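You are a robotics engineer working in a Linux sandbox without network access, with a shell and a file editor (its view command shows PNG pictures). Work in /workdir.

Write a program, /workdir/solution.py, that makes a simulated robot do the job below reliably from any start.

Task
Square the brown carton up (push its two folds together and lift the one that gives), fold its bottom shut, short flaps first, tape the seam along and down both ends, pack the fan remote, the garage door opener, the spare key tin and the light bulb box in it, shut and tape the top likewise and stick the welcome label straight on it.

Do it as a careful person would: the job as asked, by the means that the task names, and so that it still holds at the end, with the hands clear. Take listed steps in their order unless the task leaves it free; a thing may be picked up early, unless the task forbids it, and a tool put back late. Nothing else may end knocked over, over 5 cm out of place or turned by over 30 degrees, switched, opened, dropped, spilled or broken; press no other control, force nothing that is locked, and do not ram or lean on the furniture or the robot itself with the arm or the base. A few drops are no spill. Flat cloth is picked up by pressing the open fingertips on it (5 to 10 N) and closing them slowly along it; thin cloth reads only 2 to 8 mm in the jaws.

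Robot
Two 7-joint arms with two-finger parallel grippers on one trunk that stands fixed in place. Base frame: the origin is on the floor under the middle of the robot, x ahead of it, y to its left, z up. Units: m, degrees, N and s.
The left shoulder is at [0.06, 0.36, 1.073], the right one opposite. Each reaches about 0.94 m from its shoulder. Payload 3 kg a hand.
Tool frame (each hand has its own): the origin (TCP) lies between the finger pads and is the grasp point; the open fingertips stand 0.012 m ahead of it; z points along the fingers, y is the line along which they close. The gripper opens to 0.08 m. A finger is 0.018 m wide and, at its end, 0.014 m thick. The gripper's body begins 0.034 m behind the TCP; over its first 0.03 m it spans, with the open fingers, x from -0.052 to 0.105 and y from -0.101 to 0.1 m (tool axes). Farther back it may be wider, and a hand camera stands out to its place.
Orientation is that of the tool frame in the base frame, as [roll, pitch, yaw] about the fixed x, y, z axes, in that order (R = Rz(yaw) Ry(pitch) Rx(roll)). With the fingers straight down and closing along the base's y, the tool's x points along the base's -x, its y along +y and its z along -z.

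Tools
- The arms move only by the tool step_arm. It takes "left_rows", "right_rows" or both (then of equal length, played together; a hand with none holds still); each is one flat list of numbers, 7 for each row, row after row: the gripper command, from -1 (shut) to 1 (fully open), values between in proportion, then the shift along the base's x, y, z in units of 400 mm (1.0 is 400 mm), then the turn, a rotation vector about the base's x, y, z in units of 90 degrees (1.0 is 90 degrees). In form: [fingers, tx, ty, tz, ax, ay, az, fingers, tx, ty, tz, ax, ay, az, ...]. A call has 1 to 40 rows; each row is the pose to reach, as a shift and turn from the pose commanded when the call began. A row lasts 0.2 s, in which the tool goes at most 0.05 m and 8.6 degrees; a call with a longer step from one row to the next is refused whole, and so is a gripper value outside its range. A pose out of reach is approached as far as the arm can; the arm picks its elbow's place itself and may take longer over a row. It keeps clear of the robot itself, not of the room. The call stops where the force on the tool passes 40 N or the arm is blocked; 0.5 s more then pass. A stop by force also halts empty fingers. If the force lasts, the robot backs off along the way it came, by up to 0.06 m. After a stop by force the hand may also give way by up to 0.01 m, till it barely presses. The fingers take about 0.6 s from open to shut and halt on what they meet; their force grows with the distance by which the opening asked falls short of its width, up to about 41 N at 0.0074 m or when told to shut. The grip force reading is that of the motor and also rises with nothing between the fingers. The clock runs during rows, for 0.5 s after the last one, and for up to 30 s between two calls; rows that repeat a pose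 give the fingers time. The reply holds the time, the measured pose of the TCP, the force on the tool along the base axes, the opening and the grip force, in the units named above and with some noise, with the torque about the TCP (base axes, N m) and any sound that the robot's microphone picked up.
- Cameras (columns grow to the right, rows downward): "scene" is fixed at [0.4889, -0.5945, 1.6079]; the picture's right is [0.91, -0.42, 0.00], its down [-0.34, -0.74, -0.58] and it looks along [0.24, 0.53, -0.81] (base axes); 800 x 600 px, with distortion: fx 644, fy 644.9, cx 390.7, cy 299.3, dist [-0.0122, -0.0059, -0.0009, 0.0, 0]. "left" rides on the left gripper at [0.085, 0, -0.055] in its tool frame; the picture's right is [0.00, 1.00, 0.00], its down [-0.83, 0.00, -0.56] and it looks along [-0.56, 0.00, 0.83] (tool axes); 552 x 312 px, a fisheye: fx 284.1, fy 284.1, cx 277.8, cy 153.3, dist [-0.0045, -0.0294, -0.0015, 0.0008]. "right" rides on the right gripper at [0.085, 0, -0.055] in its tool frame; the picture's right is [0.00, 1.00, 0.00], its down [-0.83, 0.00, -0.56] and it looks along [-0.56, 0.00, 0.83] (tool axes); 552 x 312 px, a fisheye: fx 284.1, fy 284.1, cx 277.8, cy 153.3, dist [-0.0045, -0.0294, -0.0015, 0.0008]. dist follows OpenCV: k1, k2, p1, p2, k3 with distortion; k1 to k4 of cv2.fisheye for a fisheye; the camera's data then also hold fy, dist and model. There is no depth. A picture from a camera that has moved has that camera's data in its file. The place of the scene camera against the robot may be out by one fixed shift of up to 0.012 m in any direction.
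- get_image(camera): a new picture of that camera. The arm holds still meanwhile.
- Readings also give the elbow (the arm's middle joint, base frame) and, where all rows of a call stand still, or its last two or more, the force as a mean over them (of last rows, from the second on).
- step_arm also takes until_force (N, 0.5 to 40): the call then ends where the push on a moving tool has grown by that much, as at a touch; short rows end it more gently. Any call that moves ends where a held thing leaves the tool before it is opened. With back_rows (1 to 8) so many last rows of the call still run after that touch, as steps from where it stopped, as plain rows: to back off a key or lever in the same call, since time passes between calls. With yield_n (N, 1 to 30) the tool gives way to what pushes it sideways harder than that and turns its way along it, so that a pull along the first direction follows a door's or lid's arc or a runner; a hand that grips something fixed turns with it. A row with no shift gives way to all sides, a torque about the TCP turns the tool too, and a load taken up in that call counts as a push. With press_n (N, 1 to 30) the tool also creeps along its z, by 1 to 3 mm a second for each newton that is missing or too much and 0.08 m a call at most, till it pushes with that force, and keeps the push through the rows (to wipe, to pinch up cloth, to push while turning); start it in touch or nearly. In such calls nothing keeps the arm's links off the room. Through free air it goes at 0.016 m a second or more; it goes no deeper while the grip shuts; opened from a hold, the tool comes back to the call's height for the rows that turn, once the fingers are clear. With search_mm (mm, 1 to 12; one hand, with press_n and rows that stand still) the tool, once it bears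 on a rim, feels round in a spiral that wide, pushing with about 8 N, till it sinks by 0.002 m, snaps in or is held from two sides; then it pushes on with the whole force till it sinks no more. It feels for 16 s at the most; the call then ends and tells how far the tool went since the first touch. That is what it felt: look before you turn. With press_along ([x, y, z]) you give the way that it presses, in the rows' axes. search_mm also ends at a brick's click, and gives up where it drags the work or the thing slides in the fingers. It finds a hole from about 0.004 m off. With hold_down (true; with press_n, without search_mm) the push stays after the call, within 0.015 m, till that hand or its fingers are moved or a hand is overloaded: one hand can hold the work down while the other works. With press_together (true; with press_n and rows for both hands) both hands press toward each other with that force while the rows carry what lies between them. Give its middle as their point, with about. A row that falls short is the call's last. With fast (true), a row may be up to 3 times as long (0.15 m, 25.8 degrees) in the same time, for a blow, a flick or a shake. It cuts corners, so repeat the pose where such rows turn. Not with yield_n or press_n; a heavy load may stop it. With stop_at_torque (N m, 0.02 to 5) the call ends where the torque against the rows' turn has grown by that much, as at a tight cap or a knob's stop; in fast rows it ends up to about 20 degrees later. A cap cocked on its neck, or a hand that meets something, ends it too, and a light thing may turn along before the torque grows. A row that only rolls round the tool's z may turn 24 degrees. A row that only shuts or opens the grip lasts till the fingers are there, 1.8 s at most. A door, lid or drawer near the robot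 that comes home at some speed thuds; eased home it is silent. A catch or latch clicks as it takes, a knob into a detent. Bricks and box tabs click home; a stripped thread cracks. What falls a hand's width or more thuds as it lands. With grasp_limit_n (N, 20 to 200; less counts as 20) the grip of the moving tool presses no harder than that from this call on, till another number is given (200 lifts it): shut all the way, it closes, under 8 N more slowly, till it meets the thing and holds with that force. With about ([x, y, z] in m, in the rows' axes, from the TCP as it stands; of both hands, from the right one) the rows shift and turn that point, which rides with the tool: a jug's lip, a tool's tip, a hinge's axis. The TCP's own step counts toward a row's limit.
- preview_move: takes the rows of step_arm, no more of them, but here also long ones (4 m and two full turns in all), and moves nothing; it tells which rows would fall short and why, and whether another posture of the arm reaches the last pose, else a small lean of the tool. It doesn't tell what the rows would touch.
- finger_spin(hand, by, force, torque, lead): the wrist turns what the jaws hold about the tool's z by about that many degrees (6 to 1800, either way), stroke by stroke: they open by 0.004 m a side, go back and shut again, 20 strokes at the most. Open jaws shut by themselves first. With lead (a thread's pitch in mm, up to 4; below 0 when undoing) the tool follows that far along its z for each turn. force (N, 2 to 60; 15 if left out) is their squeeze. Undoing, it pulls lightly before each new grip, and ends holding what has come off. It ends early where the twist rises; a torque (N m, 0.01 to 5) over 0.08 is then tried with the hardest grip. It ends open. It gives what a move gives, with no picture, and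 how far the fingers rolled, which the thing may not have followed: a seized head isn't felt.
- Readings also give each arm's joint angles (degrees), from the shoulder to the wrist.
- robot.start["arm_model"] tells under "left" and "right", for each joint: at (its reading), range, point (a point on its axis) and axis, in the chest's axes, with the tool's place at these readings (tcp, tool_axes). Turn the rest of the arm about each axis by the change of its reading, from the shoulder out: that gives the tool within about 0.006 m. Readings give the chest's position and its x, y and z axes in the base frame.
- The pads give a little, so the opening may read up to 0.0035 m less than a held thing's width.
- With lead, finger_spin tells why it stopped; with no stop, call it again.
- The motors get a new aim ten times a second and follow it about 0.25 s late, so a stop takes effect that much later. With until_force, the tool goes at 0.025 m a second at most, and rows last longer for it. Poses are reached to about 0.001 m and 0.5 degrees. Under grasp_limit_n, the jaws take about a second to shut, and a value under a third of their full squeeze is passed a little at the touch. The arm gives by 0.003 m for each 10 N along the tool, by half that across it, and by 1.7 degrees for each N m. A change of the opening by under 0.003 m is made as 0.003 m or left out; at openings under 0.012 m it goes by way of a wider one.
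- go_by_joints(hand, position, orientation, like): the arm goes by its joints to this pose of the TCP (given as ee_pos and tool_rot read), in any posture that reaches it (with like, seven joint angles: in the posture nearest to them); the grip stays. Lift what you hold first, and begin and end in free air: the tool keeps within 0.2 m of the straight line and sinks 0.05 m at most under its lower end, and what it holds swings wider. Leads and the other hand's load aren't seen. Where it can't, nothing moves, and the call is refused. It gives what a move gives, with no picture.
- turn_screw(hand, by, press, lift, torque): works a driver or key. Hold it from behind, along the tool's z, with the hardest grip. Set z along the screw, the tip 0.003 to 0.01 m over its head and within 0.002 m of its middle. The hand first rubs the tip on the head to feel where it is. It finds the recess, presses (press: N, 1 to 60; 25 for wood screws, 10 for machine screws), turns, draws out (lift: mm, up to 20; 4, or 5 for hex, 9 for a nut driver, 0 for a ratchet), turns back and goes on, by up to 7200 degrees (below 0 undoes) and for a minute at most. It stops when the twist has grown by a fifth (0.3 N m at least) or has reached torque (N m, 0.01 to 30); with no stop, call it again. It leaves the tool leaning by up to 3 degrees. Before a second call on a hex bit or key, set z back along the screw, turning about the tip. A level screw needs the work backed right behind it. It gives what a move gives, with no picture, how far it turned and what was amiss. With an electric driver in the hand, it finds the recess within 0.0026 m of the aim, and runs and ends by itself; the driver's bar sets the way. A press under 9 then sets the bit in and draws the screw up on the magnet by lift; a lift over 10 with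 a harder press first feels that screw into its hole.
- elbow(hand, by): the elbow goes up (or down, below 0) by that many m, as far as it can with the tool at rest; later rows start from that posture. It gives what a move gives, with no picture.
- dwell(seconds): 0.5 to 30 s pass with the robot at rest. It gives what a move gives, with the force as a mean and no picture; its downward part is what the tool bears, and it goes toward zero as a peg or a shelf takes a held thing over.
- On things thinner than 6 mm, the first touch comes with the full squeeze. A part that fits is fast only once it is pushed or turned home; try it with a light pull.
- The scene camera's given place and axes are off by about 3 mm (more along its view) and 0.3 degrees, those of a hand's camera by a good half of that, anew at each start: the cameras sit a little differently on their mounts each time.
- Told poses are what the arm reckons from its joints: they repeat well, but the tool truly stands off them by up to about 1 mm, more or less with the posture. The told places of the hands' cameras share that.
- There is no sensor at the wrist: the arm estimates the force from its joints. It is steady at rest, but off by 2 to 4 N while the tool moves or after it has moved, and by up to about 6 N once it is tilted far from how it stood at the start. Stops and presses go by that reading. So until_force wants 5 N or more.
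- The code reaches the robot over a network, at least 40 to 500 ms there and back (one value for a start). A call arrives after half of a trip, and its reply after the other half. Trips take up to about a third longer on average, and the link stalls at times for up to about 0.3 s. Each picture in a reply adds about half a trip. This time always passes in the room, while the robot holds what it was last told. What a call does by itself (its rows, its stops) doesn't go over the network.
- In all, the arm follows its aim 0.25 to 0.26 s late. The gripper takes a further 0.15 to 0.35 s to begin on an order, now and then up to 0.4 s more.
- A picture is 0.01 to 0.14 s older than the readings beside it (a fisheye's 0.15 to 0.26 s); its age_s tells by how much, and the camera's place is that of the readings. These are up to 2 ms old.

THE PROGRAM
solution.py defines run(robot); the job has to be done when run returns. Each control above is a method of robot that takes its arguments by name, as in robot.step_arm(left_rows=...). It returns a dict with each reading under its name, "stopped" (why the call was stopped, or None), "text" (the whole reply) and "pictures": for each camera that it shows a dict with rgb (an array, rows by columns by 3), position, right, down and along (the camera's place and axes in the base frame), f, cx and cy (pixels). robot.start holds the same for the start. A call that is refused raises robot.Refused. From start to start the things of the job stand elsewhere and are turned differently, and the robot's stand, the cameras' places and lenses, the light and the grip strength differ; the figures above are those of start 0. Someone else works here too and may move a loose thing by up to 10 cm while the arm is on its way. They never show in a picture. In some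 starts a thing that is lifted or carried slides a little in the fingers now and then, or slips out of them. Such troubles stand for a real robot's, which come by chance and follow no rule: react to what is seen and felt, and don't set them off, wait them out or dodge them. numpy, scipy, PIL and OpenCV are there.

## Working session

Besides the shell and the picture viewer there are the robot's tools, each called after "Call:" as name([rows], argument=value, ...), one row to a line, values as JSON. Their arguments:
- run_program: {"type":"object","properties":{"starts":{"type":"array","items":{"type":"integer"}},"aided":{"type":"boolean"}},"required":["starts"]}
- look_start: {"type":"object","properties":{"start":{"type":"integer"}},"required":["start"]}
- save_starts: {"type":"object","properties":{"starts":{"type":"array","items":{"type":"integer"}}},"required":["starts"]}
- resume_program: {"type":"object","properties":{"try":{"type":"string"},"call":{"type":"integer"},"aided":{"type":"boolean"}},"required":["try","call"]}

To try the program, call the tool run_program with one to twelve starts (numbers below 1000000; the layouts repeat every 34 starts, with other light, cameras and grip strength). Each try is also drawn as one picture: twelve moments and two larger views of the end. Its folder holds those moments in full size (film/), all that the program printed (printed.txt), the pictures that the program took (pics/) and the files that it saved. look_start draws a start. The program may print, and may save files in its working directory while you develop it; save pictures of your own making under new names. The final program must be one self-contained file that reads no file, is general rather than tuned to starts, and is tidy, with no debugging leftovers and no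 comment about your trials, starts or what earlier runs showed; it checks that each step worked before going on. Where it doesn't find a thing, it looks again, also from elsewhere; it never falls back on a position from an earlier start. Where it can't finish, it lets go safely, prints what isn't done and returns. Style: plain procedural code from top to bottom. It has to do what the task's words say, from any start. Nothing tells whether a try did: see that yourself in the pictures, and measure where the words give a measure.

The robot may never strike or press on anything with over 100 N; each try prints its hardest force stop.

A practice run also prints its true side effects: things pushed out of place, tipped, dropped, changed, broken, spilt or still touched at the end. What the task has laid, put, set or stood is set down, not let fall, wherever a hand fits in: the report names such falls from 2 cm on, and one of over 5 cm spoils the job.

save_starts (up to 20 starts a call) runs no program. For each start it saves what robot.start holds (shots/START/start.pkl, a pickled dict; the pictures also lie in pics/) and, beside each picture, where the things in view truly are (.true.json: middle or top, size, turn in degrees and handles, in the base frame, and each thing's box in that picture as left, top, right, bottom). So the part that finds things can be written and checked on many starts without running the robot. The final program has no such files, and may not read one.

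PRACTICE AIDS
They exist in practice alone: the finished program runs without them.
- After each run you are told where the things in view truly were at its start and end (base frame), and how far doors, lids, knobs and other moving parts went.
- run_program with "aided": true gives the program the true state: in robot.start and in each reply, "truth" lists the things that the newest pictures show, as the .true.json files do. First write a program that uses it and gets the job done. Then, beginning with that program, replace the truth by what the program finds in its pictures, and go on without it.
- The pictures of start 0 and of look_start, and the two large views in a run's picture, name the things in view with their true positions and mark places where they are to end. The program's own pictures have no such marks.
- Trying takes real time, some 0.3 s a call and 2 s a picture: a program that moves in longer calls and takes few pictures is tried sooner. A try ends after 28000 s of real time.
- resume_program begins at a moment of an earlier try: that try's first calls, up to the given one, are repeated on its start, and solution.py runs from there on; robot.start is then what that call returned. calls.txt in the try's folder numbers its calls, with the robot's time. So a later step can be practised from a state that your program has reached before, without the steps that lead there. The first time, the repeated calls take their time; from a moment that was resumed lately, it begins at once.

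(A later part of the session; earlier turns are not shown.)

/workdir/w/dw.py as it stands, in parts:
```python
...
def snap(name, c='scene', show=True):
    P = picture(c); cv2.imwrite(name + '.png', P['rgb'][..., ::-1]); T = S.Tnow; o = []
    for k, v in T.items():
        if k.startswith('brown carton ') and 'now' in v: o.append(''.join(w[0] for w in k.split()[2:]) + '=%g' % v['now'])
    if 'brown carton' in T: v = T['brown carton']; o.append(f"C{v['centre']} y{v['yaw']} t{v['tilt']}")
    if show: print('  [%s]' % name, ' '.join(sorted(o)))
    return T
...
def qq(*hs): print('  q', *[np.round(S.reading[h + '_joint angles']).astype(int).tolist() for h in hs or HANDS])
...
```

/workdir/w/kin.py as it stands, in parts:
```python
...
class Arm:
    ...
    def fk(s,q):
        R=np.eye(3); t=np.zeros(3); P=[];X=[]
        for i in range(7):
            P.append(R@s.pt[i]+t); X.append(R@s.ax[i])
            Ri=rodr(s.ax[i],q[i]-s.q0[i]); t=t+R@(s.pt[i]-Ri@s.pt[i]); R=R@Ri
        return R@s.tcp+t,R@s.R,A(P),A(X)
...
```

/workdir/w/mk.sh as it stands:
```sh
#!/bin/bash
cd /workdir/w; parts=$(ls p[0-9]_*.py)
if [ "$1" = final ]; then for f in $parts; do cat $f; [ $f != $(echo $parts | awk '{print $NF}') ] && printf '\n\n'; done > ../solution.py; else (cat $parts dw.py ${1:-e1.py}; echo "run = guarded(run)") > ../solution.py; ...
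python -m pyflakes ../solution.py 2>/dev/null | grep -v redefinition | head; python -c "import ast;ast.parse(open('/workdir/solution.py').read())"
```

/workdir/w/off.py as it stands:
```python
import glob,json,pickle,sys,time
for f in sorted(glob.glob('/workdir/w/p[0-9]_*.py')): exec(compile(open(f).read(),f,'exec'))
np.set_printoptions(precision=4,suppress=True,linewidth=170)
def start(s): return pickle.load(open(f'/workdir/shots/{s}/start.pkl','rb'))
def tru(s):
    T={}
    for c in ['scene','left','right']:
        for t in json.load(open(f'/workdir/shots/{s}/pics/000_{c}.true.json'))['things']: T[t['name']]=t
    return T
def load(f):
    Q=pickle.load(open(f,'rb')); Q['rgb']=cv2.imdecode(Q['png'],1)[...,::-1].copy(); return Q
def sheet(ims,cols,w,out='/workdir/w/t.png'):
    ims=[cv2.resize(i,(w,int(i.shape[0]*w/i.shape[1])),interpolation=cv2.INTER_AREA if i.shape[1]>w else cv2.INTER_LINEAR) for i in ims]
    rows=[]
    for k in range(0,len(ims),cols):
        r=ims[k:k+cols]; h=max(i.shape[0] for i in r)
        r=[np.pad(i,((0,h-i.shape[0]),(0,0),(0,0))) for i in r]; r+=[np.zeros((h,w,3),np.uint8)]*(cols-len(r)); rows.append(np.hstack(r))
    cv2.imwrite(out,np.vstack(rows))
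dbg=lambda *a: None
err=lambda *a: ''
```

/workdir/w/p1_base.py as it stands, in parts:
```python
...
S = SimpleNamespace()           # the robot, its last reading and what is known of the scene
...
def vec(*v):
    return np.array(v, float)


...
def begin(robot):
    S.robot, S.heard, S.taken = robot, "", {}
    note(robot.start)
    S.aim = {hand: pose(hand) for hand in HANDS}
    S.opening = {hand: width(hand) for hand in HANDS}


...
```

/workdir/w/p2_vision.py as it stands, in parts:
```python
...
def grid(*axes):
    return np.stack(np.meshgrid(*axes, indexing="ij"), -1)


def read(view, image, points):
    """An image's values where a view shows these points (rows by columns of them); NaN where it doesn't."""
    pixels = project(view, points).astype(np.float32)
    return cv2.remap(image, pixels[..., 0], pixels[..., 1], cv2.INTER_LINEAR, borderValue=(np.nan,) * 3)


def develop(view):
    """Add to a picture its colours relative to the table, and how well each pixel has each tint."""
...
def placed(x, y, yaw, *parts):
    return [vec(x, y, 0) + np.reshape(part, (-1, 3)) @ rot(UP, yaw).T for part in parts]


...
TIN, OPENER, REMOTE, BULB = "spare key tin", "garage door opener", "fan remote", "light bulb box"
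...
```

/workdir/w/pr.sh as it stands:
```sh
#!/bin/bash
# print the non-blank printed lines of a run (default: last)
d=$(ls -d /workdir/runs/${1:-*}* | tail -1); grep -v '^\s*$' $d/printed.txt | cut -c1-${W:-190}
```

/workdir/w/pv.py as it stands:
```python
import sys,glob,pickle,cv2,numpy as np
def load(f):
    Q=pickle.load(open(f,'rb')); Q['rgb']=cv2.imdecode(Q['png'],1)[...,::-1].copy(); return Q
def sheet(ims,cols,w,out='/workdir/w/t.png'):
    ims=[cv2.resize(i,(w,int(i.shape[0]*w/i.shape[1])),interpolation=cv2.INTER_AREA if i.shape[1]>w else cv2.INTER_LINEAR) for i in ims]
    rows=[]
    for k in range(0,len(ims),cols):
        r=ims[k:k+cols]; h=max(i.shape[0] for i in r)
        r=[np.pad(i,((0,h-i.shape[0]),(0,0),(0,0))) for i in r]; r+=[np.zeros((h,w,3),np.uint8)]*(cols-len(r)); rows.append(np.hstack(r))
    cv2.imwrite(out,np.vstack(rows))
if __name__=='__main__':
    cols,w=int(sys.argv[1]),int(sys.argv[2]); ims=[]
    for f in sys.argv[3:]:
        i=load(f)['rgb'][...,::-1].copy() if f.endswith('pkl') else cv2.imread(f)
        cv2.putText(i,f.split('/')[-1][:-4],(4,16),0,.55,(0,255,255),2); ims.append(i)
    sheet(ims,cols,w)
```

View /workdir/w/t.png

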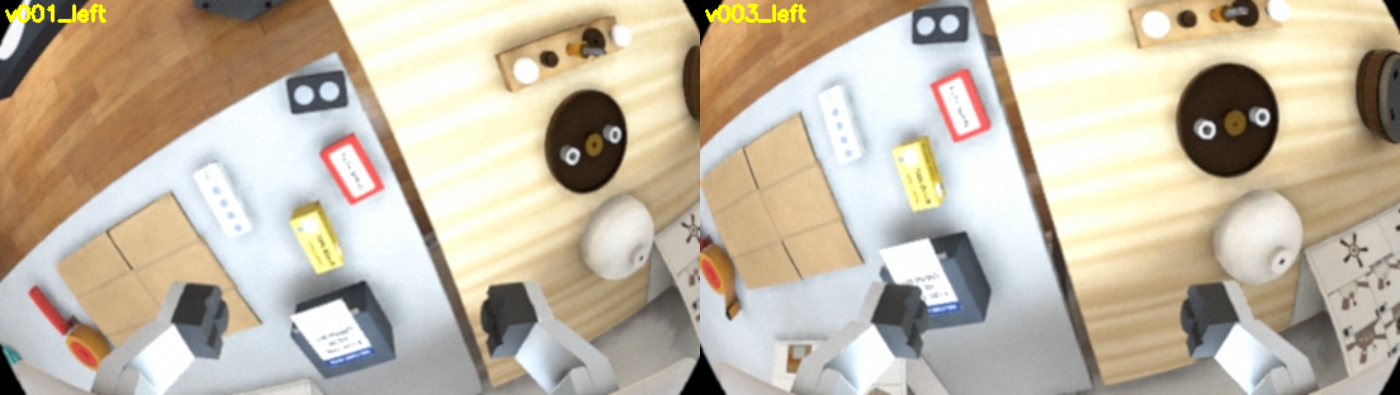

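```bash
cd /workdir/w; cat > s10.py <<'E'
exec(open('/workdir/w/off.py').read())
import re
for d in sorted(glob.glob('/workdir/runs/08[0148]*')):
    for f in sorted(glob.glob(d+'/v00[1-9]_*.pkl')):
        Q=load(f); t=Q['truth'].get(BULB)
        if not t or f[-12:] not in ('001_left.pkl','06_right.pkl','07_right.pkl'): continue
        V=develop(Q); P=placed(*t['centre'][:2],t['yaw'],grid(np.arange(-.038,.038,.002),np.arange(-.015,.015,.002),[.778]))[0][None]
        c=np.log(read(V,V['colour'],P))[0]; raw=read(V,Q['rgb'].astype(np.float32),P)[0]
        if np.isnan(c).mean()>.3: continue
        print(f[14:],np.nanmedian(raw,0).round(0),*[np.nanpercentile(x,[10,50,90]).round(2) for x in (c.max(1),c[:,0]-c[:,1],c[:,1]-c[:,2])],'%.2f'%np.nanmean(read(V,V['yellow'],P)))
E
python s10.py 2>/dev/null | awk '{print}' | cut -c1-150
```

```text
080_start102/v001_left.pkl [215. 188.  53.] [0.2  0.37 0.47] [0.04 0.16 0.17] [0.19 1.24 1.34] 0.81
080_start102/v006_right.pkl [234. 212.  66.] [0.05 0.32 0.49] [0.04 0.14 0.15] [0.12 1.15 1.26] 0.82
080_start102/v007_right.pkl [221. 198.  66.] [0.17 0.33 0.44] [0.05 0.14 0.16] [0.23 1.14 1.3 ] 0.81
080_start104/v001_left.pkl [228. 216.  88.] [0.08 0.29 0.34] [0.03 0.07 0.1 ] [0.16 0.88 1.02] 0.79
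080_start104/v006_right.pkl [255. 255. 254.] [0.01 0.02 0.03] [0. 0. 0.] [-0.01 -0.01  0.1 ] 0.00
080_start104/v007_right.pkl [253. 250. 105.] [0.16 0.23 0.25] [0.02 0.03 0.08] [0.16 0.85 1.04] 0.66
080_start109/v001_left.pkl [239. 215.  72.] [0.08 0.31 0.39] [0.04 0.12 0.14] [0.15 1.06 1.16] 0.81
080_start109/v006_right.pkl [221. 197.  61.] [0.07 0.34 0.41] [0.03 0.13 0.15] [0.11 1.14 1.25] 0.81
080_start109/v007_right.pkl [222. 217. 100.] [0.1  0.25 0.29] [0.04 0.06 0.11] [0.17 0.79 0.99] 0.77
080_start121/v001_left.pkl [251. 223.  73.] [0.18 0.37 0.4 ] [0.01 0.12 0.14] [0.15 1.08 1.18] 0.81
080_start121/v006_right.pkl [238. 208.  58.] [0.17 0.41 0.47] [0.03 0.14 0.15] [0.09 1.19 1.3 ] 0.81
080_start121/v007_right.pkl [231. 206.  70.] [0.21 0.37 0.42] [0.04 0.13 0.15] [0.19 1.08 1.2 ] 0.76
081_start102/v001_left.pkl [229. 208.  67.] [0.16 0.33 0.4 ] [0.05 0.13 0.15] [0.21 1.12 1.24] 0.81
081_start102/v006_right.pkl [233. 209.  65.] [0.06 0.33 0.49] [0.04 0.14 0.16] [0.12 1.15 1.28] 0.82
081_start102/v007_right.pkl [218. 195.  64.] [0.15 0.32 0.44] [0.05 0.14 0.16] [0.2  1.15 1.32] 0.79
081_start104/v001_left.pkl [228. 216.  88.] [0.08 0.29 0.34] [0.03 0.07 0.1 ] [0.16 0.88 1.02] 0.79
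081_start104/v006_right.pkl [234. 201.  59.] [0.1  0.3  0.38] [0.02 0.15 0.17] [0.12 1.19 1.33] 0.79
081_start104/v007_right.pkl [253. 249. 109.] [0.15 0.23 0.25] [0.02 0.03 0.09] [0.19 0.79 1.07] 0.63
081_start109/v001_left.pkl [240. 217.  76.] [0.09 0.31 0.39] [0.04 0.11 0.13] [0.15 1.03 1.12] 0.80
081_start109/v006_right.pkl [230. 227. 111.] [0.   0.18 0.24] [0.03 0.05 0.09] [0.09 0.71 0.86] 0.77
081_start109/v007_right.pkl [221. 212.  87.] [0.09 0.27 0.34] [0.04 0.08 0.12] [0.19 0.89 1.07] 0.79
081_start121/v001_left.pkl [251. 223.  73.] [0.18 0.37 0.4 ] [0.01 0.12 0.14] [0.15 1.08 1.18] 0.81
081_start121/v006_right.pkl [249. 231.  86.] [0.14 0.36 0.41] [0.03 0.09 0.12] [0.08 0.96 1.05] 0.79
081_start121/v007_right.pkl [228. 203.  68.] [0.21 0.36 0.42] [0.05 0.13 0.15] [0.21 1.09 1.23] 0.77
084_start102/v001_left.pkl [217. 190.  54.] [0.19 0.37 0.47] [0.04 0.16 0.17] [0.18 1.23 1.34] 0.81
084_start102/v006_right.pkl [236. 214.  68.] [0.07 0.34 0.46] [0.04 0.13 0.15] [0.13 1.13 1.23] 0.82
084_start102/v007_right.pkl [220. 197.  65.] [0.18 0.33 0.44] [0.05 0.14 0.16] [0.22 1.14 1.3 ] 0.79
084_start106/v001_left.pkl [252. 226.  73.] [0.13 0.31 0.35] [-0.    0.09  0.13] [0.15 1.07 1.16] 0.81
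084_start106/v007_right.pkl [236. 209.  61.] [0.1  0.41 0.45] [0.03 0.14 0.16] [0.11 1.17 1.28] 0.82
084_start117/v001_left.pkl [254. 239.  95.] [0.13 0.26 0.29] [-0.    0.06  0.11] [0.17 0.89 1.  ] 0.78
084_start117/v007_right.pkl [251. 234.  90.] [0.1  0.28 0.33] [0.02 0.09 0.12] [0.1  0.94 1.04] 0.77
084_start126/v001_left.pkl [252. 232.  83.] [0.09 0.31 0.34] [0.   0.08 0.12] [0.15 0.98 1.1 ] 0.80
084_start126/v006_right.pkl [247. 245. 134.] [0.   0.17 0.23] [0.03 0.04 0.09] [0.08 0.58 0.72] 0.66
084_start126/v007_right.pkl [245. 227.  85.] [0.17 0.31 0.36] [0.04 0.11 0.14] [0.18 0.98 1.16] 0.77
084_start41/v001_left.pkl [205. 167.  42.] [0.13 0.37 0.51] [0.03 0.18 0.19] [0.13 1.25 1.4 ] 0.82
084_start41/v006_right.pkl [189. 154.  43.] [0.04 0.36 0.51] [0.01 0.17 0.19] [0.05 1.16 1.4 ] 0.70
084_start41/v007_right.pkl [211. 172.  46.] [0.14 0.36 0.47] [0.05 0.17 0.19] [0.2  1.23 1.36] 0.83
084_start53/v001_left.pkl [231. 229.  68.] [0.17 0.42 0.47] [0.1  0.15 0.16] [0.16 1.2  1.31] 0.82
084_start53/v006_right.pkl [242. 215.  57.] [0.14 0.42 0.48] [0.04 0.15 0.17] [0.08 1.23 1.4 ] 0.79
084_start53/v007_right.pkl [252. 248.  94.] [0.19 0.3  0.34] [0.04 0.06 0.12] [0.15 0.95 1.15] 0.69
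088_start126/v001_left.pkl [252. 232.  82.] [0.1  0.31 0.34] [0.01 0.08 0.13] [0.13 0.99 1.1 ] 0.80
088_start126/v006_right.pkl [240. 218.  71.] [0.13 0.37 0.45] [0.04 0.12 0.14] [0.13 1.08 1.15] 0.82
088_start126/v007_right.pkl [248. 238.  99.] [0.18 0.31 0.36] [0.03 0.08 0.11] [0.16 0.87 1.03] 0.75
088_start50/v001_left.pkl [231. 211.  77.] [0.13 0.31 0.37] [0.05 0.11 0.13] [0.19 1.01 1.14] 0.80
088_start50/v007_right.pkl [233. 211.  69.] [0.04 0.34 0.39] [0.02 0.12 0.15] [0.09 1.08 1.23] 0.82
088_start57/v001_left.pkl [233. 201.  57.] [0.07 0.24 0.31] [0.05 0.16 0.17] [0.2  1.19 1.32] 0.80
088_start57/v006_right.pkl [224. 210.  61.] [0.1  0.34 0.4 ] [0.03 0.14 0.16] [0.09 1.21 1.31] 0.81
088_start57/v007_right.pkl [229. 214.  68.] [0.11 0.26 0.33] [0.06 0.14 0.16] [0.18 0.96 1.29] 0.74
088_start64/v001_left.pkl [246. 224.  75.] [0.11 0.35 0.39] [0.03 0.11 0.13] [0.14 1.06 1.14] 0.82
088_start64/v006_right.pkl [225. 217.  71.] [0.09 0.35 0.41] [0.04 0.13 0.14] [0.14 1.12 1.2 ] 0.81
088_start64/v007_right.pkl [243. 247. 101.] [0.1  0.3  0.35] [0.07 0.08 0.1 ] [0.16 0.95 1.06] 0.79
088_start66/v001_left.pkl [203. 171.  41.] [0.13 0.39 0.49] [0.04 0.18 0.19] [0.14 1.31 1.41] 0.81
088_start66/v006_right.pkl [197. 164.  39.] [0.11 0.39 0.46] [0.03 0.18 0.19] [0.1  1.28 1.41] 0.83
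088_start66/v007_right.pkl [207. 173.  45.] [0.12 0.32 0.44] [0.04 0.18 0.19] [0.15 1.25 1.35] 0.83
088_start71/v001_left.pkl [242. 242. 161.] [0.04 0.16 0.19] [0.02 0.03 0.08] [0.09 0.42 0.62] 0.19
088_start85/v001_left.pkl [248. 212.  56.] [0.2  0.37 0.41] [0.01 0.15 0.17] [0.18 1.25 1.37] 0.82
088_start96/v001_left.pkl [254. 253. 169.] [0.03 0.14 0.17] [0.03 0.04 0.07] [0.07 0.42 0.56] 0.13
```

```bash
cd /workdir/w; ./pr.sh 088_start85 | sed -n '/===== 7/,/===== 9/p' | grep -v '^  pic' | head -60; echo; ./pr.sh 088_start50 | sed -n '/===== 7/,/===== 8/p' | grep -E '^(grip|set|low|INSIDE|   light|short)'
```

```text
===== 7 packing the light bulb box t845 call 361
   carton [0.73]
BOX [ 0.6011 -0.3986] yaw 9.8 skew -0.3 err [1.6 1.2] -0.2 true skew -0.2  btf=-1.4 bw=90.2 ftf=-1.5 rtf=1.2
   locate light bulb box sure 0.96 [0.7394 0.0449] -86.7 err [ 1.4 -1.1] 0.3 z0.759 tilt 0
grip t867 |l [0.739, 0.046, 0.765] F[0.3, 0.5, 0.7] w0.0336
set t876 |l [0.57, -0.19, 0.766] F[-0.2, -1.2, 0.3] w0.0597
   locate light bulb box sure 0.99 [ 0.5716 -0.1897] -179.8 err [2.6 0.3] 0.2 z0.759 tilt 0
   HEARD t892 heard: crack
grip t892 |r [0.571, -0.19, 0.771] F[0.3, -1.4, 2.6] w0.033
low t904 |r [0.604, -0.414, 0.832] F[1.9, 0.5, 1.5] w0.033
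set t906 |r [0.604, -0.415, 0.819] F[0.8, -1.4, 2.2] w0.054
   carton [0.75]
BOX [ 0.6012 -0.3984] yaw 9.9 skew -0.4 err [1.6 1.4] -0.1 true skew -0.2  btf=-1.4 bw=90.2 ftf=-1.5 ltf=0.3 rtf=1.2
INSIDE 0.000 0.131
   light bulb box {'centre': [0.603, -0.413, 0.807], 'size': [0.085, 0.038, 0.038], 'yaw': -80.0, 'tilt': 0, 'foot_top_z': [0.788, 0.826]}
===== 8 shutting and taping the top t920 call 394
pinch t926 |r [0.615, -0.479, 0.909] F[1.0, -2.6, 3.1] w0.003
   carton [0.85 0.71 0.39 0.36 0.36]
BOX [ 0.6012 -0.3195] yaw -90.1 skew -0.1 err [1.7 0.8] -0.1 true skew -0.2  btf=-1.4 ftf=-0.1 ltf=0.3 lw=89.8 rtf=1.2 rw=89.8
stage open
short t955 |l [0.611, -0.236, 0.828] F[-2.5, -5.1, 7.3] w0.0
short t966 |r [0.612, -0.404, 0.826] F[0.0, 2.7, 8.8] w0.0
   carton [0.72 0.86 0.52 0.4  0.56]
BOX [ 0.6006 -0.3206] yaw -90.2 skew 0.2 err [1.1 1.7] -0.2 true skew -0.2  btf=-1.4 ftf=-0.1 ltf=90.8 lw=89.8 rtf=90.2 rw=89.8
stage short flaps in
pinch t984 |r [0.518, -0.321, 0.909] F[0.1, -1.4, 0.9] w0.003
   carton [0.59 0.8  0.62 0.39 0.45]
BOX [ 0.6146 -0.2384] yaw 8.8 skew -0.1  btf=-0.2 ftf=-0.1 ltf=90.7
stage short flaps in
pinch t1007 |l [0.507, -0.172, 0.913] F[-1.5, -4.6, -3.0] w0.003
pinch t1024 |l [0.531, -0.334, 0.913] F[-1.4, -4.0, -1.2] w0.003
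   carton [0.24 0.39 0.56 0.78 0.68]
BOX [ 0.6137 -0.2386] yaw 8.6 skew -0.3  btf=40.4 ftf=40.5 ltf=90.6
stage creased
   locate tape gun sure 0.99 [ 0.7021 -0.8006] -0.1 err [ 0.1 -0.6] -0.1
shut t1071 |l [0.553, -0.25, 0.859] F[-0.4, -1.3, 20.3] w0.0279
grip t1078 |r [0.662, -0.819, 0.768] F[0.3, -0.7, 2.4] w0.0219
   GUN taken centre [ 0.  -0.5 11. ] handle [ -4.   0. -16.] ff 42.0 M [-0.14, 0.53, 0.08]  bbf=90 btf=90.3 bw=90.1 ftf=90.3 lbf=89.7 ltf=90.5 lw=89.9 rtf=90.5
  q [56, 52, -1, 77, -46, 44, -85] [-50, 48, 36, 73, 38, 103, 62]
   GUN poised centre [ 1.  -0.5 11. ] handle [ -3.   0. -15.] ff 42.1 M [-0.42, 0.16, 0.04]  bbf=90 btf=90.4 bw=90.1 ftf=90.4 lbf=89.8 ltf=90.9 lw=89.9 rtf=90.9
  q [56, 52, -1, 77, -46, 44, -85] [-27, 53, 39, 69, 44, 82, 70]
  q [56, 52, -1, 77, -46, 44, -85] [-27, 58, 39, 70, 41, 79, 66]
   HEARD t1094 heard: rip
feel -0.0025 t1094 |l [0.553, -0.25, 0.859] F[-1.1, -0.4, 20.7] w0.0279 |r [0.765, -0.216, 0.98] F[3.8, 3.1, -0.5] w0.0219
   HEARD t1096 heard: rip
run t1096 |r [0.757, -0.217, 0.995] F[7.5, 3.2, -0.1] w0.0222
   HEARD t1097 heard: rip
run t1097 |r [0.757, -0.217, 1.022] F[6.8, 3.5, -2.2] w0.0222
   HEARD t1100 heard: rip
run t1100 |r [0.735, -0.22, 1.048] F[0.4, 2.1, 0.6] w0.0219
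   HEARD t1104 heard: rip
feel -0.0007 t1104 |l [0.553, -0.25, 0.859] F[-0.9, -1.1, 20.2] w0.0279 |r [0.735, -0.22, 1.039] F[1.5, 3.8, 5.8] w0.0219
   HEARD t1106 heard: rip
run t1106 |r [0.703, -0.225, 1.039] F[2.6, 2.5, 12.1] w0.0219
held t1115 |l [0.574, -0.173, 0.859] F[-8.6, 4.6, 24.5] w0.0399
  q [28, 43, 21, 99, 36, 15, -75] [-38, 40, 42, 93, 49, 78, 61]
   HEARD t1122 heard: rip, rip, rip, rip, rip
run t1122 |r [0.478, -0.259, 1.038] F[2.0, 1.7, 11.5] w0.0219
  q [28, 43, 21, 99, 36, 14, -75] [-58, -4, 44, 142, 70, 91, 17]
run t1132 |r [0.321, -0.282, 0.918] F[1.0, 3.8, -1.6] w0.0219

grip t845 |l [0.748, 0.204, 0.766] F[-0.6, 0.0, 1.5] w0.0338
set t854 |l [0.577, -0.19, 0.766] F[-0.4, -0.1, 1.9] w0.0597
grip t870 |r [0.6, -0.188, 0.77] F[1.5, 0.8, -1.3] w0.0336
low t882 |r [0.602, -0.417, 0.832] F[1.7, -0.1, -0.3] w0.0336
set t884 |r [0.602, -0.416, 0.82] F[1.8, 0.3, -0.9] w0.0538
INSIDE 0.000 0.129
   light bulb box {'centre': [0.602, -0.417, 0.807], 'size': [0.085, 0.038, 0.038], 'yaw': 96.0, 'tilt': 0, 'foot_top_z': [0.788, 0.826]}
```

```bash
cd /workdir/w; grep -v '^\s*$' ../runs/088_start126/printed.txt | grep -n -B22 -A3 'hand on the other arm' | cut -c1-330 | head -34; for s in 126 50 57 64 66 71 85; do echo "# $s"; ./pr.sh 088_start$s | grep -A3 'GUN poised' | grep '^  q' | tr '\n' ' '; echo; done
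```

```text
104-  pic 25 left
105-  pic 26 right
106-   carton [0.68 0.85 0.72 0.57 0.54]
107-BOX [ 0.6143 -0.2393] yaw 9.0 skew 2.3 err [ 0.6 -1.3] -0.0 true skew 2.4  bbf=0.4 bw=92.4 fbf=-0.2 lbf=90.3 lw=87.6 rbf=90.4
108-stage short flaps in
109-pinch t258 |l [0.506, -0.174, 0.993] F[-0.8, 0.6, 1.9] w0.0034
110-pinch t274 |l [0.531, -0.335, 0.992] F[-0.6, 0.6, 3.1] w0.0034
111-  pic 27 left
112-  pic 28 right
113-   carton [0.46 0.49 0.7  0.91 0.58]
114-BOX [ 0.613  -0.2421] yaw 8.7 skew 2.4 err [ 0.5 -1.1] -0.3 true skew 2.3  bbf=40.6 bw=92.3 fbf=40.2 lbf=90.2 lw=87.7 rbf=90.3
115-stage creased
116-  pic 29 right
117-   locate tape gun sure 1.00 [ 0.6596 -0.7984] 0.5 err [0.6 1.6] 0.5
118-shut t321 |l [0.552, -0.253, 0.938] F[-0.6, 1.5, 20.4] w0.0282
119-grip t328 |r [0.62, -0.816, 0.769] F[0.0, 0.4, 2.8] w0.022
120-  pic 30 right
121-   GUN taken centre [ 2.   0.5 11. ] handle [ -2.   0. -15.] ff 20.7 M [-0.21, 0.07, -0.03]  bbf=90.3 btf=-0.1 bw=89 fbf=90.3 ftf=2 lbf=90.1 ltf=0 lw=91 rbf=90.1
122-  q [59, 48, -2, 70, -39, 58, -84] [-8, 47, -32, 70, 76, 125, 49]
123-  pic 31 right
124-   GUN poised centre [ 4.  -0.5 14. ] handle [ -1.   0. -16.] ff 20.9 M [0.07, 0.08, -0.06]  bbf=90.3 btf=-0.3 bw=89 fbf=90.3 ftf=2.1 lbf=90.1 ltf=0 lw=91 rbf=90.1
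125-  q [59, 48, -2, 70, -39, 58, -84] [8, 45, -23, 63, 85, 106, 69]
126:   STOP stopped in row 6 (left hand): the force on the tool passed its limit at 43 N (the readings are from after the stop) (hand on the other arm); the comma
127-   !! the right upper arm leant on something, up to 42 N
128:Letting go, as a move of the right hand ended early (stopped in row 6 (left hand): the force on the tool passed its limit at 43 N (the readings are from after the stop) (hand on the other arm); the commanded pose is now the measured one).
129:FAILED Failed('a move of the right hand ended early (stopped in row 6 (left hand): the force on the tool passed its limit at 43 N (the readings are from after the stop) (hand on the other arm); the commanded ['tape:1147', 'tape_seam:1108', 'go:170', 'move:1515', 'move:163', 'need:29']
130- t339 |l [0.552, -0.25, 0.939] F[-2.3, 0.2, 6.7] w0.0282 |r [0.779, -0.217, 1.077] F[-0.2, -1.8, -2.1] w0.022
131-  q [59, 48, -2, 71, -40, 58, -85] [8, 48, -22, 66, 84, 104, 64]
132-   !! the right upper arm leant on something, up to 10 N
# 126
  q [59, 48, -2, 70, -39, 58, -84] [8, 45, -23, 63, 85, 106, 69]   q [56, 44, 0, 80, -43, 46, -93] [-1, 42, -7, 65, 75, 99, 70]   q [56, 44, 0, 80, -43, 46, -93] [-1, 46, -6, 68, 74, 97, 63]   q [56, 51, -1, 78, -47, 42, -87] [-9, 46, 7, 69, 66, 91, 64]   q [56, 51, -1, 78, -47, 42, -87] [-9, 52, 7, 69, 65, 89, 59] 
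# 50
  q [58, 48, -1, 71, -39, 57, -86] [-12, 44, 12, 62, 63, 94, 72]   q [58, 48, -1, 71, -39, 57, -86] [-12, 48, 12, 66, 63, 91, 66]   q [57, 52, -2, 74, -44, 48, -83] [-20, 49, 26, 69, 54, 86, 67]   q [57, 52, -2, 74, -44, 48, -82] [-19, 54, 25, 70, 53, 83, 62] 
# 57
  q [58, 48, -2, 70, -38, 58, -85] [-12, 44, 13, 63, 63, 94, 72]   q [58, 48, -2, 70, -39, 58, -85] [-12, 48, 12, 66, 62, 91, 66]   q [56, 51, -1, 77, -46, 44, -84] [-9, 46, 7, 69, 66, 92, 64]   q [56, 51, -1, 77, -46, 44, -85] [-9, 52, 7, 69, 65, 90, 59] 
# 64
  q [59, 48, -2, 70, -39, 59, -84] [2, 44, -12, 62, 78, 102, 69]   q [59, 48, -2, 70, -39, 59, -84] [4, 48, -14, 66, 79, 101, 63]   q [58, 53, -2, 74, -43, 48, -83] [-10, 47, 8, 68, 65, 92, 64]   q [58, 53, -2, 74, -43, 48, -83] [-9, 52, 8, 68, 64, 90, 59] 
# 66
  q [58, 47, -1, 72, -40, 56, -86] [-8, 44, 5, 63, 68, 97, 71]   q [58, 47, -1, 72, -40, 56, -86] [-7, 47, 5, 66, 67, 94, 65] 
# 71
  q [58, 48, -2, 71, -39, 58, -85] [-10, 44, 9, 62, 65, 96, 72]   q [58, 48, -2, 71, -39, 58, -85] [-8, 46, 6, 67, 66, 93, 64]   q [57, 52, -1, 76, -45, 46, -84] [8, 49, -20, 66, 83, 103, 62]   q [57, 52, -1, 76, -45, 46, -84] [7, 54, -19, 66, 82, 101, 57] 
# 85
  q [58, 48, -2, 70, -39, 57, -86] [-14, 46, 17, 61, 60, 93, 73]   q [58, 48, -2, 70, -39, 57, -86] [-14, 50, 16, 64, 60, 90, 67]   q [58, 46, -4, 75, -39, 50, -91] [-12, 46, 13, 60, 63, 94, 73]   q [58, 46, -4, 75, -39, 50, -91] [-12, 49, 12, 64, 62, 91, 67]   q [56, 52, -1, 77, -46, 44, -85] [-27, 53, 39, 69, 44, 82, 70]   q [56, 52, -1, 77, -46, 44, -85] [-27, 58, 39, 70, 41, 79, 66] 
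```

```bash
cd /workdir/w; cat kin.py; cat k6.py | head -30
```

```text
def rodr(a,t):
    c,s=math.cos(t),math.sin(t); x,y,z=a; C=1-c
    return A([[c+x*x*C,x*y*C-z*s,x*z*C+y*s],[y*x*C+z*s,c+y*y*C,y*z*C-x*s],[z*x*C-y*s,z*y*C+x*s,c+z*z*C]])
class Arm:
    def __init__(s,st,h):
        m=st['arm_model'][h]; c=A(st['chest position']); s.h=h
        s.q0=np.radians(m['at']); s.lo,s.hi=np.radians(m['range']).T
        s.pt=A(m['point'])+c; s.ax=A([unit(a) for a in m['axis']]); s.tcp=A(m['tcp'])+c; s.R=A(m['tool_axes']).T
    def fk(s,q):
        R=np.eye(3); t=np.zeros(3); P=[];X=[]
        for i in range(7):
            P.append(R@s.pt[i]+t); X.append(R@s.ax[i])
            Ri=rodr(s.ax[i],q[i]-s.q0[i]); t=t+R@(s.pt[i]-Ri@s.pt[i]); R=R@Ri
        return R@s.tcp+t,R@s.R,A(P),A(X)
    def ik(s,p,R,q,it=60,margin=0.03):
        q=q.copy()
        for _ in range(it):
            p1,R1,P,X=s.fk(q)
            e=np.r_[p-p1,0.25*Rot.from_matrix(R@R1.T).as_rotvec()]
            n=np.linalg.norm(e)
            if n<3e-4: break
            J=np.vstack([np.cross(X,p1-P).T,0.25*X.T]); w=np.ones(7)
            for _ in range(3):
                Jw=J*w; dq=Jw.T@np.linalg.solve(Jw@Jw.T+4e-4*np.eye(6),e*min(1,0.1/n))
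                bad=((q<=s.lo+margin+1e-6)&(dq<0))|((q>=s.hi-margin-1e-6)&(dq>0))
                if not bad.any(): break
                w[bad]=0
            q=np.clip(q+dq*min(1,0.3/max(1e-9,abs(dq).max())),s.lo+margin,s.hi-margin)
        return q,n
import pickle,numpy as np
import math
from scipy.spatial.transform import Rotation as Rot
A=np.array
exec(open('p1_base.py').read()); exec(open('kin.py').read())
st=pickle.load(open('/workdir/shots/0/start.pkl','rb')); arm=Arm(st,'right'); L=Arm(st,'left')
ROLLER=vec(-.1825,-.0335,0)
for tilt,cx,cy,yaw in [(56,.6,-.24,8),(72,.6,-.24,8),(72,.62,-.24,8),(72,.6,-.24,15),(72,.61,-.24,15),(72,.6,-.22,20),(72,.6,-.2,25),(72,.6,-.28,12),(72,.61,-.2,20),(72,.62,-.2,15),(80,.6,-.22,20),(80,.6,-.2,25)]:
    al=heading(yaw); ac=left_of(al); out=[]
    for top in (.924,.845):
        c=vec(cx,cy,top); q=np.radians([-15,35,8,95,80,95,55])
        def gun(pl,t):
            R=frame(ac,UP)@rot(UP,-t); return pl-R@ROLLER,R@rot(Y,-16)
        way=[(c+al*.134-UP*.055,0),(c+al*.11+UP*.01,0),(c+UP*.01,10),(c-al*.1+UP*.01,20),(c-al*.13+UP*.005,35),(c-al*.1305-UP*.014,tilt),(c-al*.122-UP*.058,tilt),(c-al*.16-UP*.058,30)]
        r=[]
        for pl,t in way:
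            q,n=arm.ik(*gun(pl,t),q,200); r.append((int(np.degrees(q[3])),round(n*1000)))
        # left
        l=[]; q=np.radians([60,35,10,110,-112,85,-45]); ahead=frame(al,UP)
        for side,fold,o in ((1,0,.05),(1,72,0),(-1,0,.05),(-1,0,0),(-1,72,0)):
            b=rot(al,side*fold); q,n=L.ik(c+side*ac*.0815-al*(.097+o)+b@UP*.07,b@ahead,q,200); l.append((int(np.degrees(q[3])),round(n*1000)))
        R=frame(lean(al,35),al); q,n=L.ik(c-al*.055+UP*.012,R,np.radians([59,46,-2,74,-40,57,-84]),200); l.append((int(np.degrees(q[3])),round(n*1000)))
        out.append((r[0],r[5],r[6],'L',l[2],l[3],l[5]))
    print(tilt,cx,cy,yaw,*out)
```

```bash
cd /workdir/w; cat > k9.py <<'E'
import pickle,numpy as np,math
from scipy.spatial.transform import Rotation as Rot
A=np.array
exec(open('p1_base.py').read()); exec(open('kin.py').read())
np.set_printoptions(precision=3,suppress=True,linewidth=170)
st=pickle.load(open('/workdir/shots/0/start.pkl','rb')); RA=Arm(st,'right'); LA=Arm(st,'left')
def pts(arm,q):
    p,R,P,Xs=arm.fk(np.radians(q)); return P,p,R
def chain(arm,q):
    P,p,R=pts(arm,q); K=[P[1],P[3],P[5],p]
    return np.vstack([np.linspace(a,b,15) for a,b in zip(K,K[1:])])
def gap(ql,qr):
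    a,b=chain(LA,ql),chain(RA,qr); D=np.linalg.norm(a[:,None]-b[None],axis=-1); i,j=np.unravel_index(D.argmin(),D.shape)
    P,p,R=pts(LA,ql); cam=p+R@vec(.085,0,-.06)
    return round(D.min(),3),i,j,round(np.linalg.norm(b-cam,axis=1).min(),3)
if __name__=='__main__':
    ql=[59,48,-2,70,-39,58,-84]
    print(pts(LA,ql)[0])
    for qr in ([8,48,-22,66,84,104,64],[4,48,-14,66,79,101,63],[-12,48,12,66,63,91,66],[-14,50,16,64,60,90,67],[-27,58,39,70,41,79,66]):
        print(qr,pts(RA,qr)[0][[3,5]].ravel(),gap(ql,qr))
E
python k9.py; ./pr.sh 088_start126 | grep -A14 'feel' | grep '^  q' | head -8;  ./pr.sh 088_start85 | grep -A14 'feel' | grep '^  q' | tail -5
```

```text
[[ 0.06   0.36   1.073]
 [ 0.06   0.36   1.073]
 [ 0.181  0.159  1.285]
 [ 0.212  0.113  1.223]
 [ 0.416 -0.205  1.116]
 [ 0.416 -0.205  1.116]
 [ 0.495 -0.273  1.025]]
[8, 48, -22, 66, 84, 104, 64] [ 0.348 -0.351  1.228  0.729 -0.417  1.164] (np.float64(0.187), np.int64(29), np.int64(17), np.float64(0.192))
[4, 48, -14, 66, 79, 101, 63] [ 0.349 -0.36   1.225  0.732 -0.41   1.151] (np.float64(0.19), np.int64(29), np.int64(17), np.float64(0.187))
[-12, 48, 12, 66, 63, 91, 66] [ 0.346 -0.403  1.225  0.731 -0.418  1.149] (np.float64(0.222), np.int64(29), np.int64(18), np.float64(0.194))
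[-14, 50, 16, 64, 60, 90, 67] [ 0.35  -0.409  1.215  0.736 -0.417  1.144] (np.float64(0.223), np.int64(29), np.int64(18), np.float64(0.197))
[-27, 58, 39, 70, 41, 79, 66] [ 0.353 -0.451  1.186  0.728 -0.407  1.078] (np.float64(0.222), np.int64(44), np.int64(39), np.float64(0.179))
  q [36, 34, 10, 99, 41, 24, -74] [-2, 27, -6, 91, 71, 96, 60]
  q [36, 34, 10, 99, 41, 24, -74] [-5, -13, -9, 141, 68, 90, 28]
  q [36, 34, 11, 99, 41, 24, -74] [-9, -20, -23, 172, 64, 89, -45]
  q [36, 34, 11, 99, 41, 24, -74] [-6, -11, -22, 169, 68, 89, -51]
  q [37, 30, 9, 99, 37, 29, -69] [10, 22, -30, 94, 11, 68, -22]
  q [27, 44, 22, 98, 35, 16, -75] [-12, 32, 8, 94, 66, 89, 54]
  q [27, 44, 22, 98, 35, 16, -75] [-18, -4, 4, 144, 70, 88, 17]
  q [27, 44, 22, 98, 34, 16, -75] [-22, 3, -6, 168, 69, 89, -64]
  q [28, 43, 21, 99, 36, 15, -75] [-38, 40, 42, 93, 49, 78, 61]
  q [28, 43, 21, 99, 36, 14, -75] [-58, -4, 44, 142, 70, 91, 17]
  q [28, 43, 21, 99, 36, 15, -75] [-63, 4, 35, 166, 67, 87, -62]
  q [28, 44, 21, 99, 36, 14, -74] [-61, 13, 34, 163, 66, 80, -62]
  q [28, 38, 19, 101, 34, 19, -70] [-40, 22, 30, 93, -12, 68, -8]
```

```bash
cd /workdir/w; awk '$2>326 && $2<345' ../runs/088_start126/calls.txt; ls ../runs/088_start126/film; cat > e1.py <<'E'
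def run(robot):
    begin(robot); qq(); snap('s', 'scene'); print(S.reading['left_elbow'], S.reading['right_elbow'])
E
./mk.sh
```

```text
143 326.5 s step_arm
144 328.1 s step_arm
145 329.4 s step_arm
146 329.5 s get_image
147 335.5 s step_arm
148 335.5 s get_image
149 337.7 s step_arm
150 339.4 s step_arm
151 340.8 s step_arm
152 342.6 s step_arm
153 343.6 s step_arm
00_0s.png
01_47s.png
02_90s.png
03_136s.png
04_204s.png
05_294s.png
06_414s.png
07_577s.png
08_803s.png
09_941s.png
10_1108s.png
11_1237s.png
```

Call:
resume_program(try="088_start126", call=150, aided=true)

```text
start 126: the program ran to its end; ended at 340 s after 1 calls; force stops 1, the hardest at 43 N; side effects: ho carton back bottom is still touched; ho carton front bottom is still touched; ho gun is still touched; picture: runs/089_start126/film.png
truly, at the start (base frame, m): brown carton middle [0.585, -0.237, 0.742], turned -2.0 degrees; fan remote middle [0.53, 0.005, 0.75], turned -5.0 degrees; brown carton inside top [0.583, -0.281, 0.823], turned -2.0 degrees; garage door opener middle [0.524, 0.133, 0.75], turned -179.0 degrees; spare key tin middle [0.649, -0.057, 0.752], turned 13.0 degrees; light bulb box middle [0.623, 0.114, 0.759], turned 109.0 degrees; welcome label middle [0.769, 0.037, 0.815], turned -119.0 degrees; brown carton left bottom flap middle [0.551, -0.323, 0.748], turned to 0.0 degrees (shut 90.0, open 0.0); brown carton left wall middle [0.555, -0.235, 0.748], turned to 2.0 degrees (shut 90.0, open 0.0); brown carton front bottom flap middle [0.581, -0.328, 0.742], turned to 0.0 degrees (shut 90.0, open 0.0); label feeder middle [0.791, 0.024, 0.777], turned -119.0 degrees; brown carton left top flap middle [0.559, -0.148, 0.748], turned to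 0.0 degrees (shut 90.0, open 0.0); brown carton front top flap middle [0.589, -0.145, 0.742], turned to 0.0 degrees (shut 90.0, open 0.0); globe bulb middle [0.53, 0.388, 0.772], turned -90.0 degrees; brown carton back bottom flap middle [0.741, -0.335, 0.751], turned to 0.0 degrees (shut 90.0, open 0.0); brown carton back wall middle [0.745, -0.243, 0.751], turned to 178.0 degrees (shut 90.0, open 0.0)
truly, at the end (base frame, m): brown carton middle [0.622, -0.32, 0.871], turned 8.0 degrees; fan remote middle [0.53, 0.005, 0.75], turned -5.0 degrees; brown carton inside top [0.612, -0.239, 0.916], turned 8.0 degrees; garage door opener middle [0.524, 0.133, 0.75], turned -179.0 degrees; spare key tin middle [0.649, -0.057, 0.752], turned 13.0 degrees; light bulb box middle [0.623, 0.114, 0.759], turned 109.0 degrees; welcome label middle [0.769, 0.037, 0.815], turned -119.0 degrees; brown carton left bottom flap middle [0.539, -0.248, 0.918], turned to 90.4 degrees (shut 90.0, open 0.0); red tape gun middle [0.795, -0.211, 1.038], turned 106.0 degrees; brown carton front bottom flap middle [0.617, -0.28, 0.922], turned to 89.7 degrees (shut 90.0, open 0.0); brown carton back bottom flap middle [0.603, -0.199, 0.922], turned to 89.7 degrees (shut 90.0, open 0.0); brown carton left wall middle [0.499, -0.254, 0.871], turned to 91.0 degrees (shut 90.0, open 0.0); brown carton back wall middle [0.598, -0.158, 0.871], turned to 89.0 degrees (shut 90.0, open 0.0); brown carton right bottom flap middle [0.681, -0.231, 0.918], turned to 90.6 degrees (shut 90.0, open 0.0); brown carton left top flap middle [0.499, -0.254, 0.784], turned to 0.0 degrees (shut 90.0, open 0.0); brown carton right wall middle [0.721, -0.224, 0.871], turned to 91.0 degrees (shut 90.0, open 0.0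)
truly, parts that move: brown carton left bottom flap turns from 90 (shut) to 0 (open) degrees: 0 at the start, 0 to 150.8 on the way, 90.4 at the end; brown carton left wall turns from 90 (shut) to 0 (open) degrees: 2 at the start, 2 to 135 on the way, 91 at the end; brown carton front bottom flap turns from 90 (shut) to 0 (open) degrees: 0 at the start, -0.2 to 90.3 on the way, 89.7 at the end; brown carton left top flap turns from 90 (shut) to 0 (open) degrees: 0 at the start, 0 to 0 on the way, 0 at the end; brown carton front top flap turns from 90 (shut) to 0 (open) degrees: 0 at the start, -1.8 to 2.1 on the way, -0.1 at the end; brown carton back bottom flap turns from 90 (shut) to 0 (open) degrees: 0 at the start, 0 to 90.3 on the way, 89.7 at the end; brown carton back wall turns from 90 (shut) to 0 (open) degrees: 178 at the start, 45 to 178 on the way, 89 at the end; brown carton back top flap turns from 90 (shut) to 0 (open) degrees: 0 at the start, -0.3 to 4.3 on the way, 1.6 at the end
  q [59, 48, -2, 71, -40, 58, -85] [8, 48, -22, 66, 84, 104, 64]
  pic 1 scene
  [s] C[0.622, -0.32, 0.871] y8.0 t90 bbf=89.7 bw=89 fbf=89.7 ftf=-0.1 lbf=90.5 ltf=0 lw=91 rbf=90.7
[0.2129, 0.114, 1.225] [0.3459, -0.3511, 1.23]
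```

```bash
cd /workdir/w; python pv.py 2 800 ../runs/089_start126/s.png $(ls ../runs/089_start126/film/*.png | tail -1)
```

```text
(no output)
```

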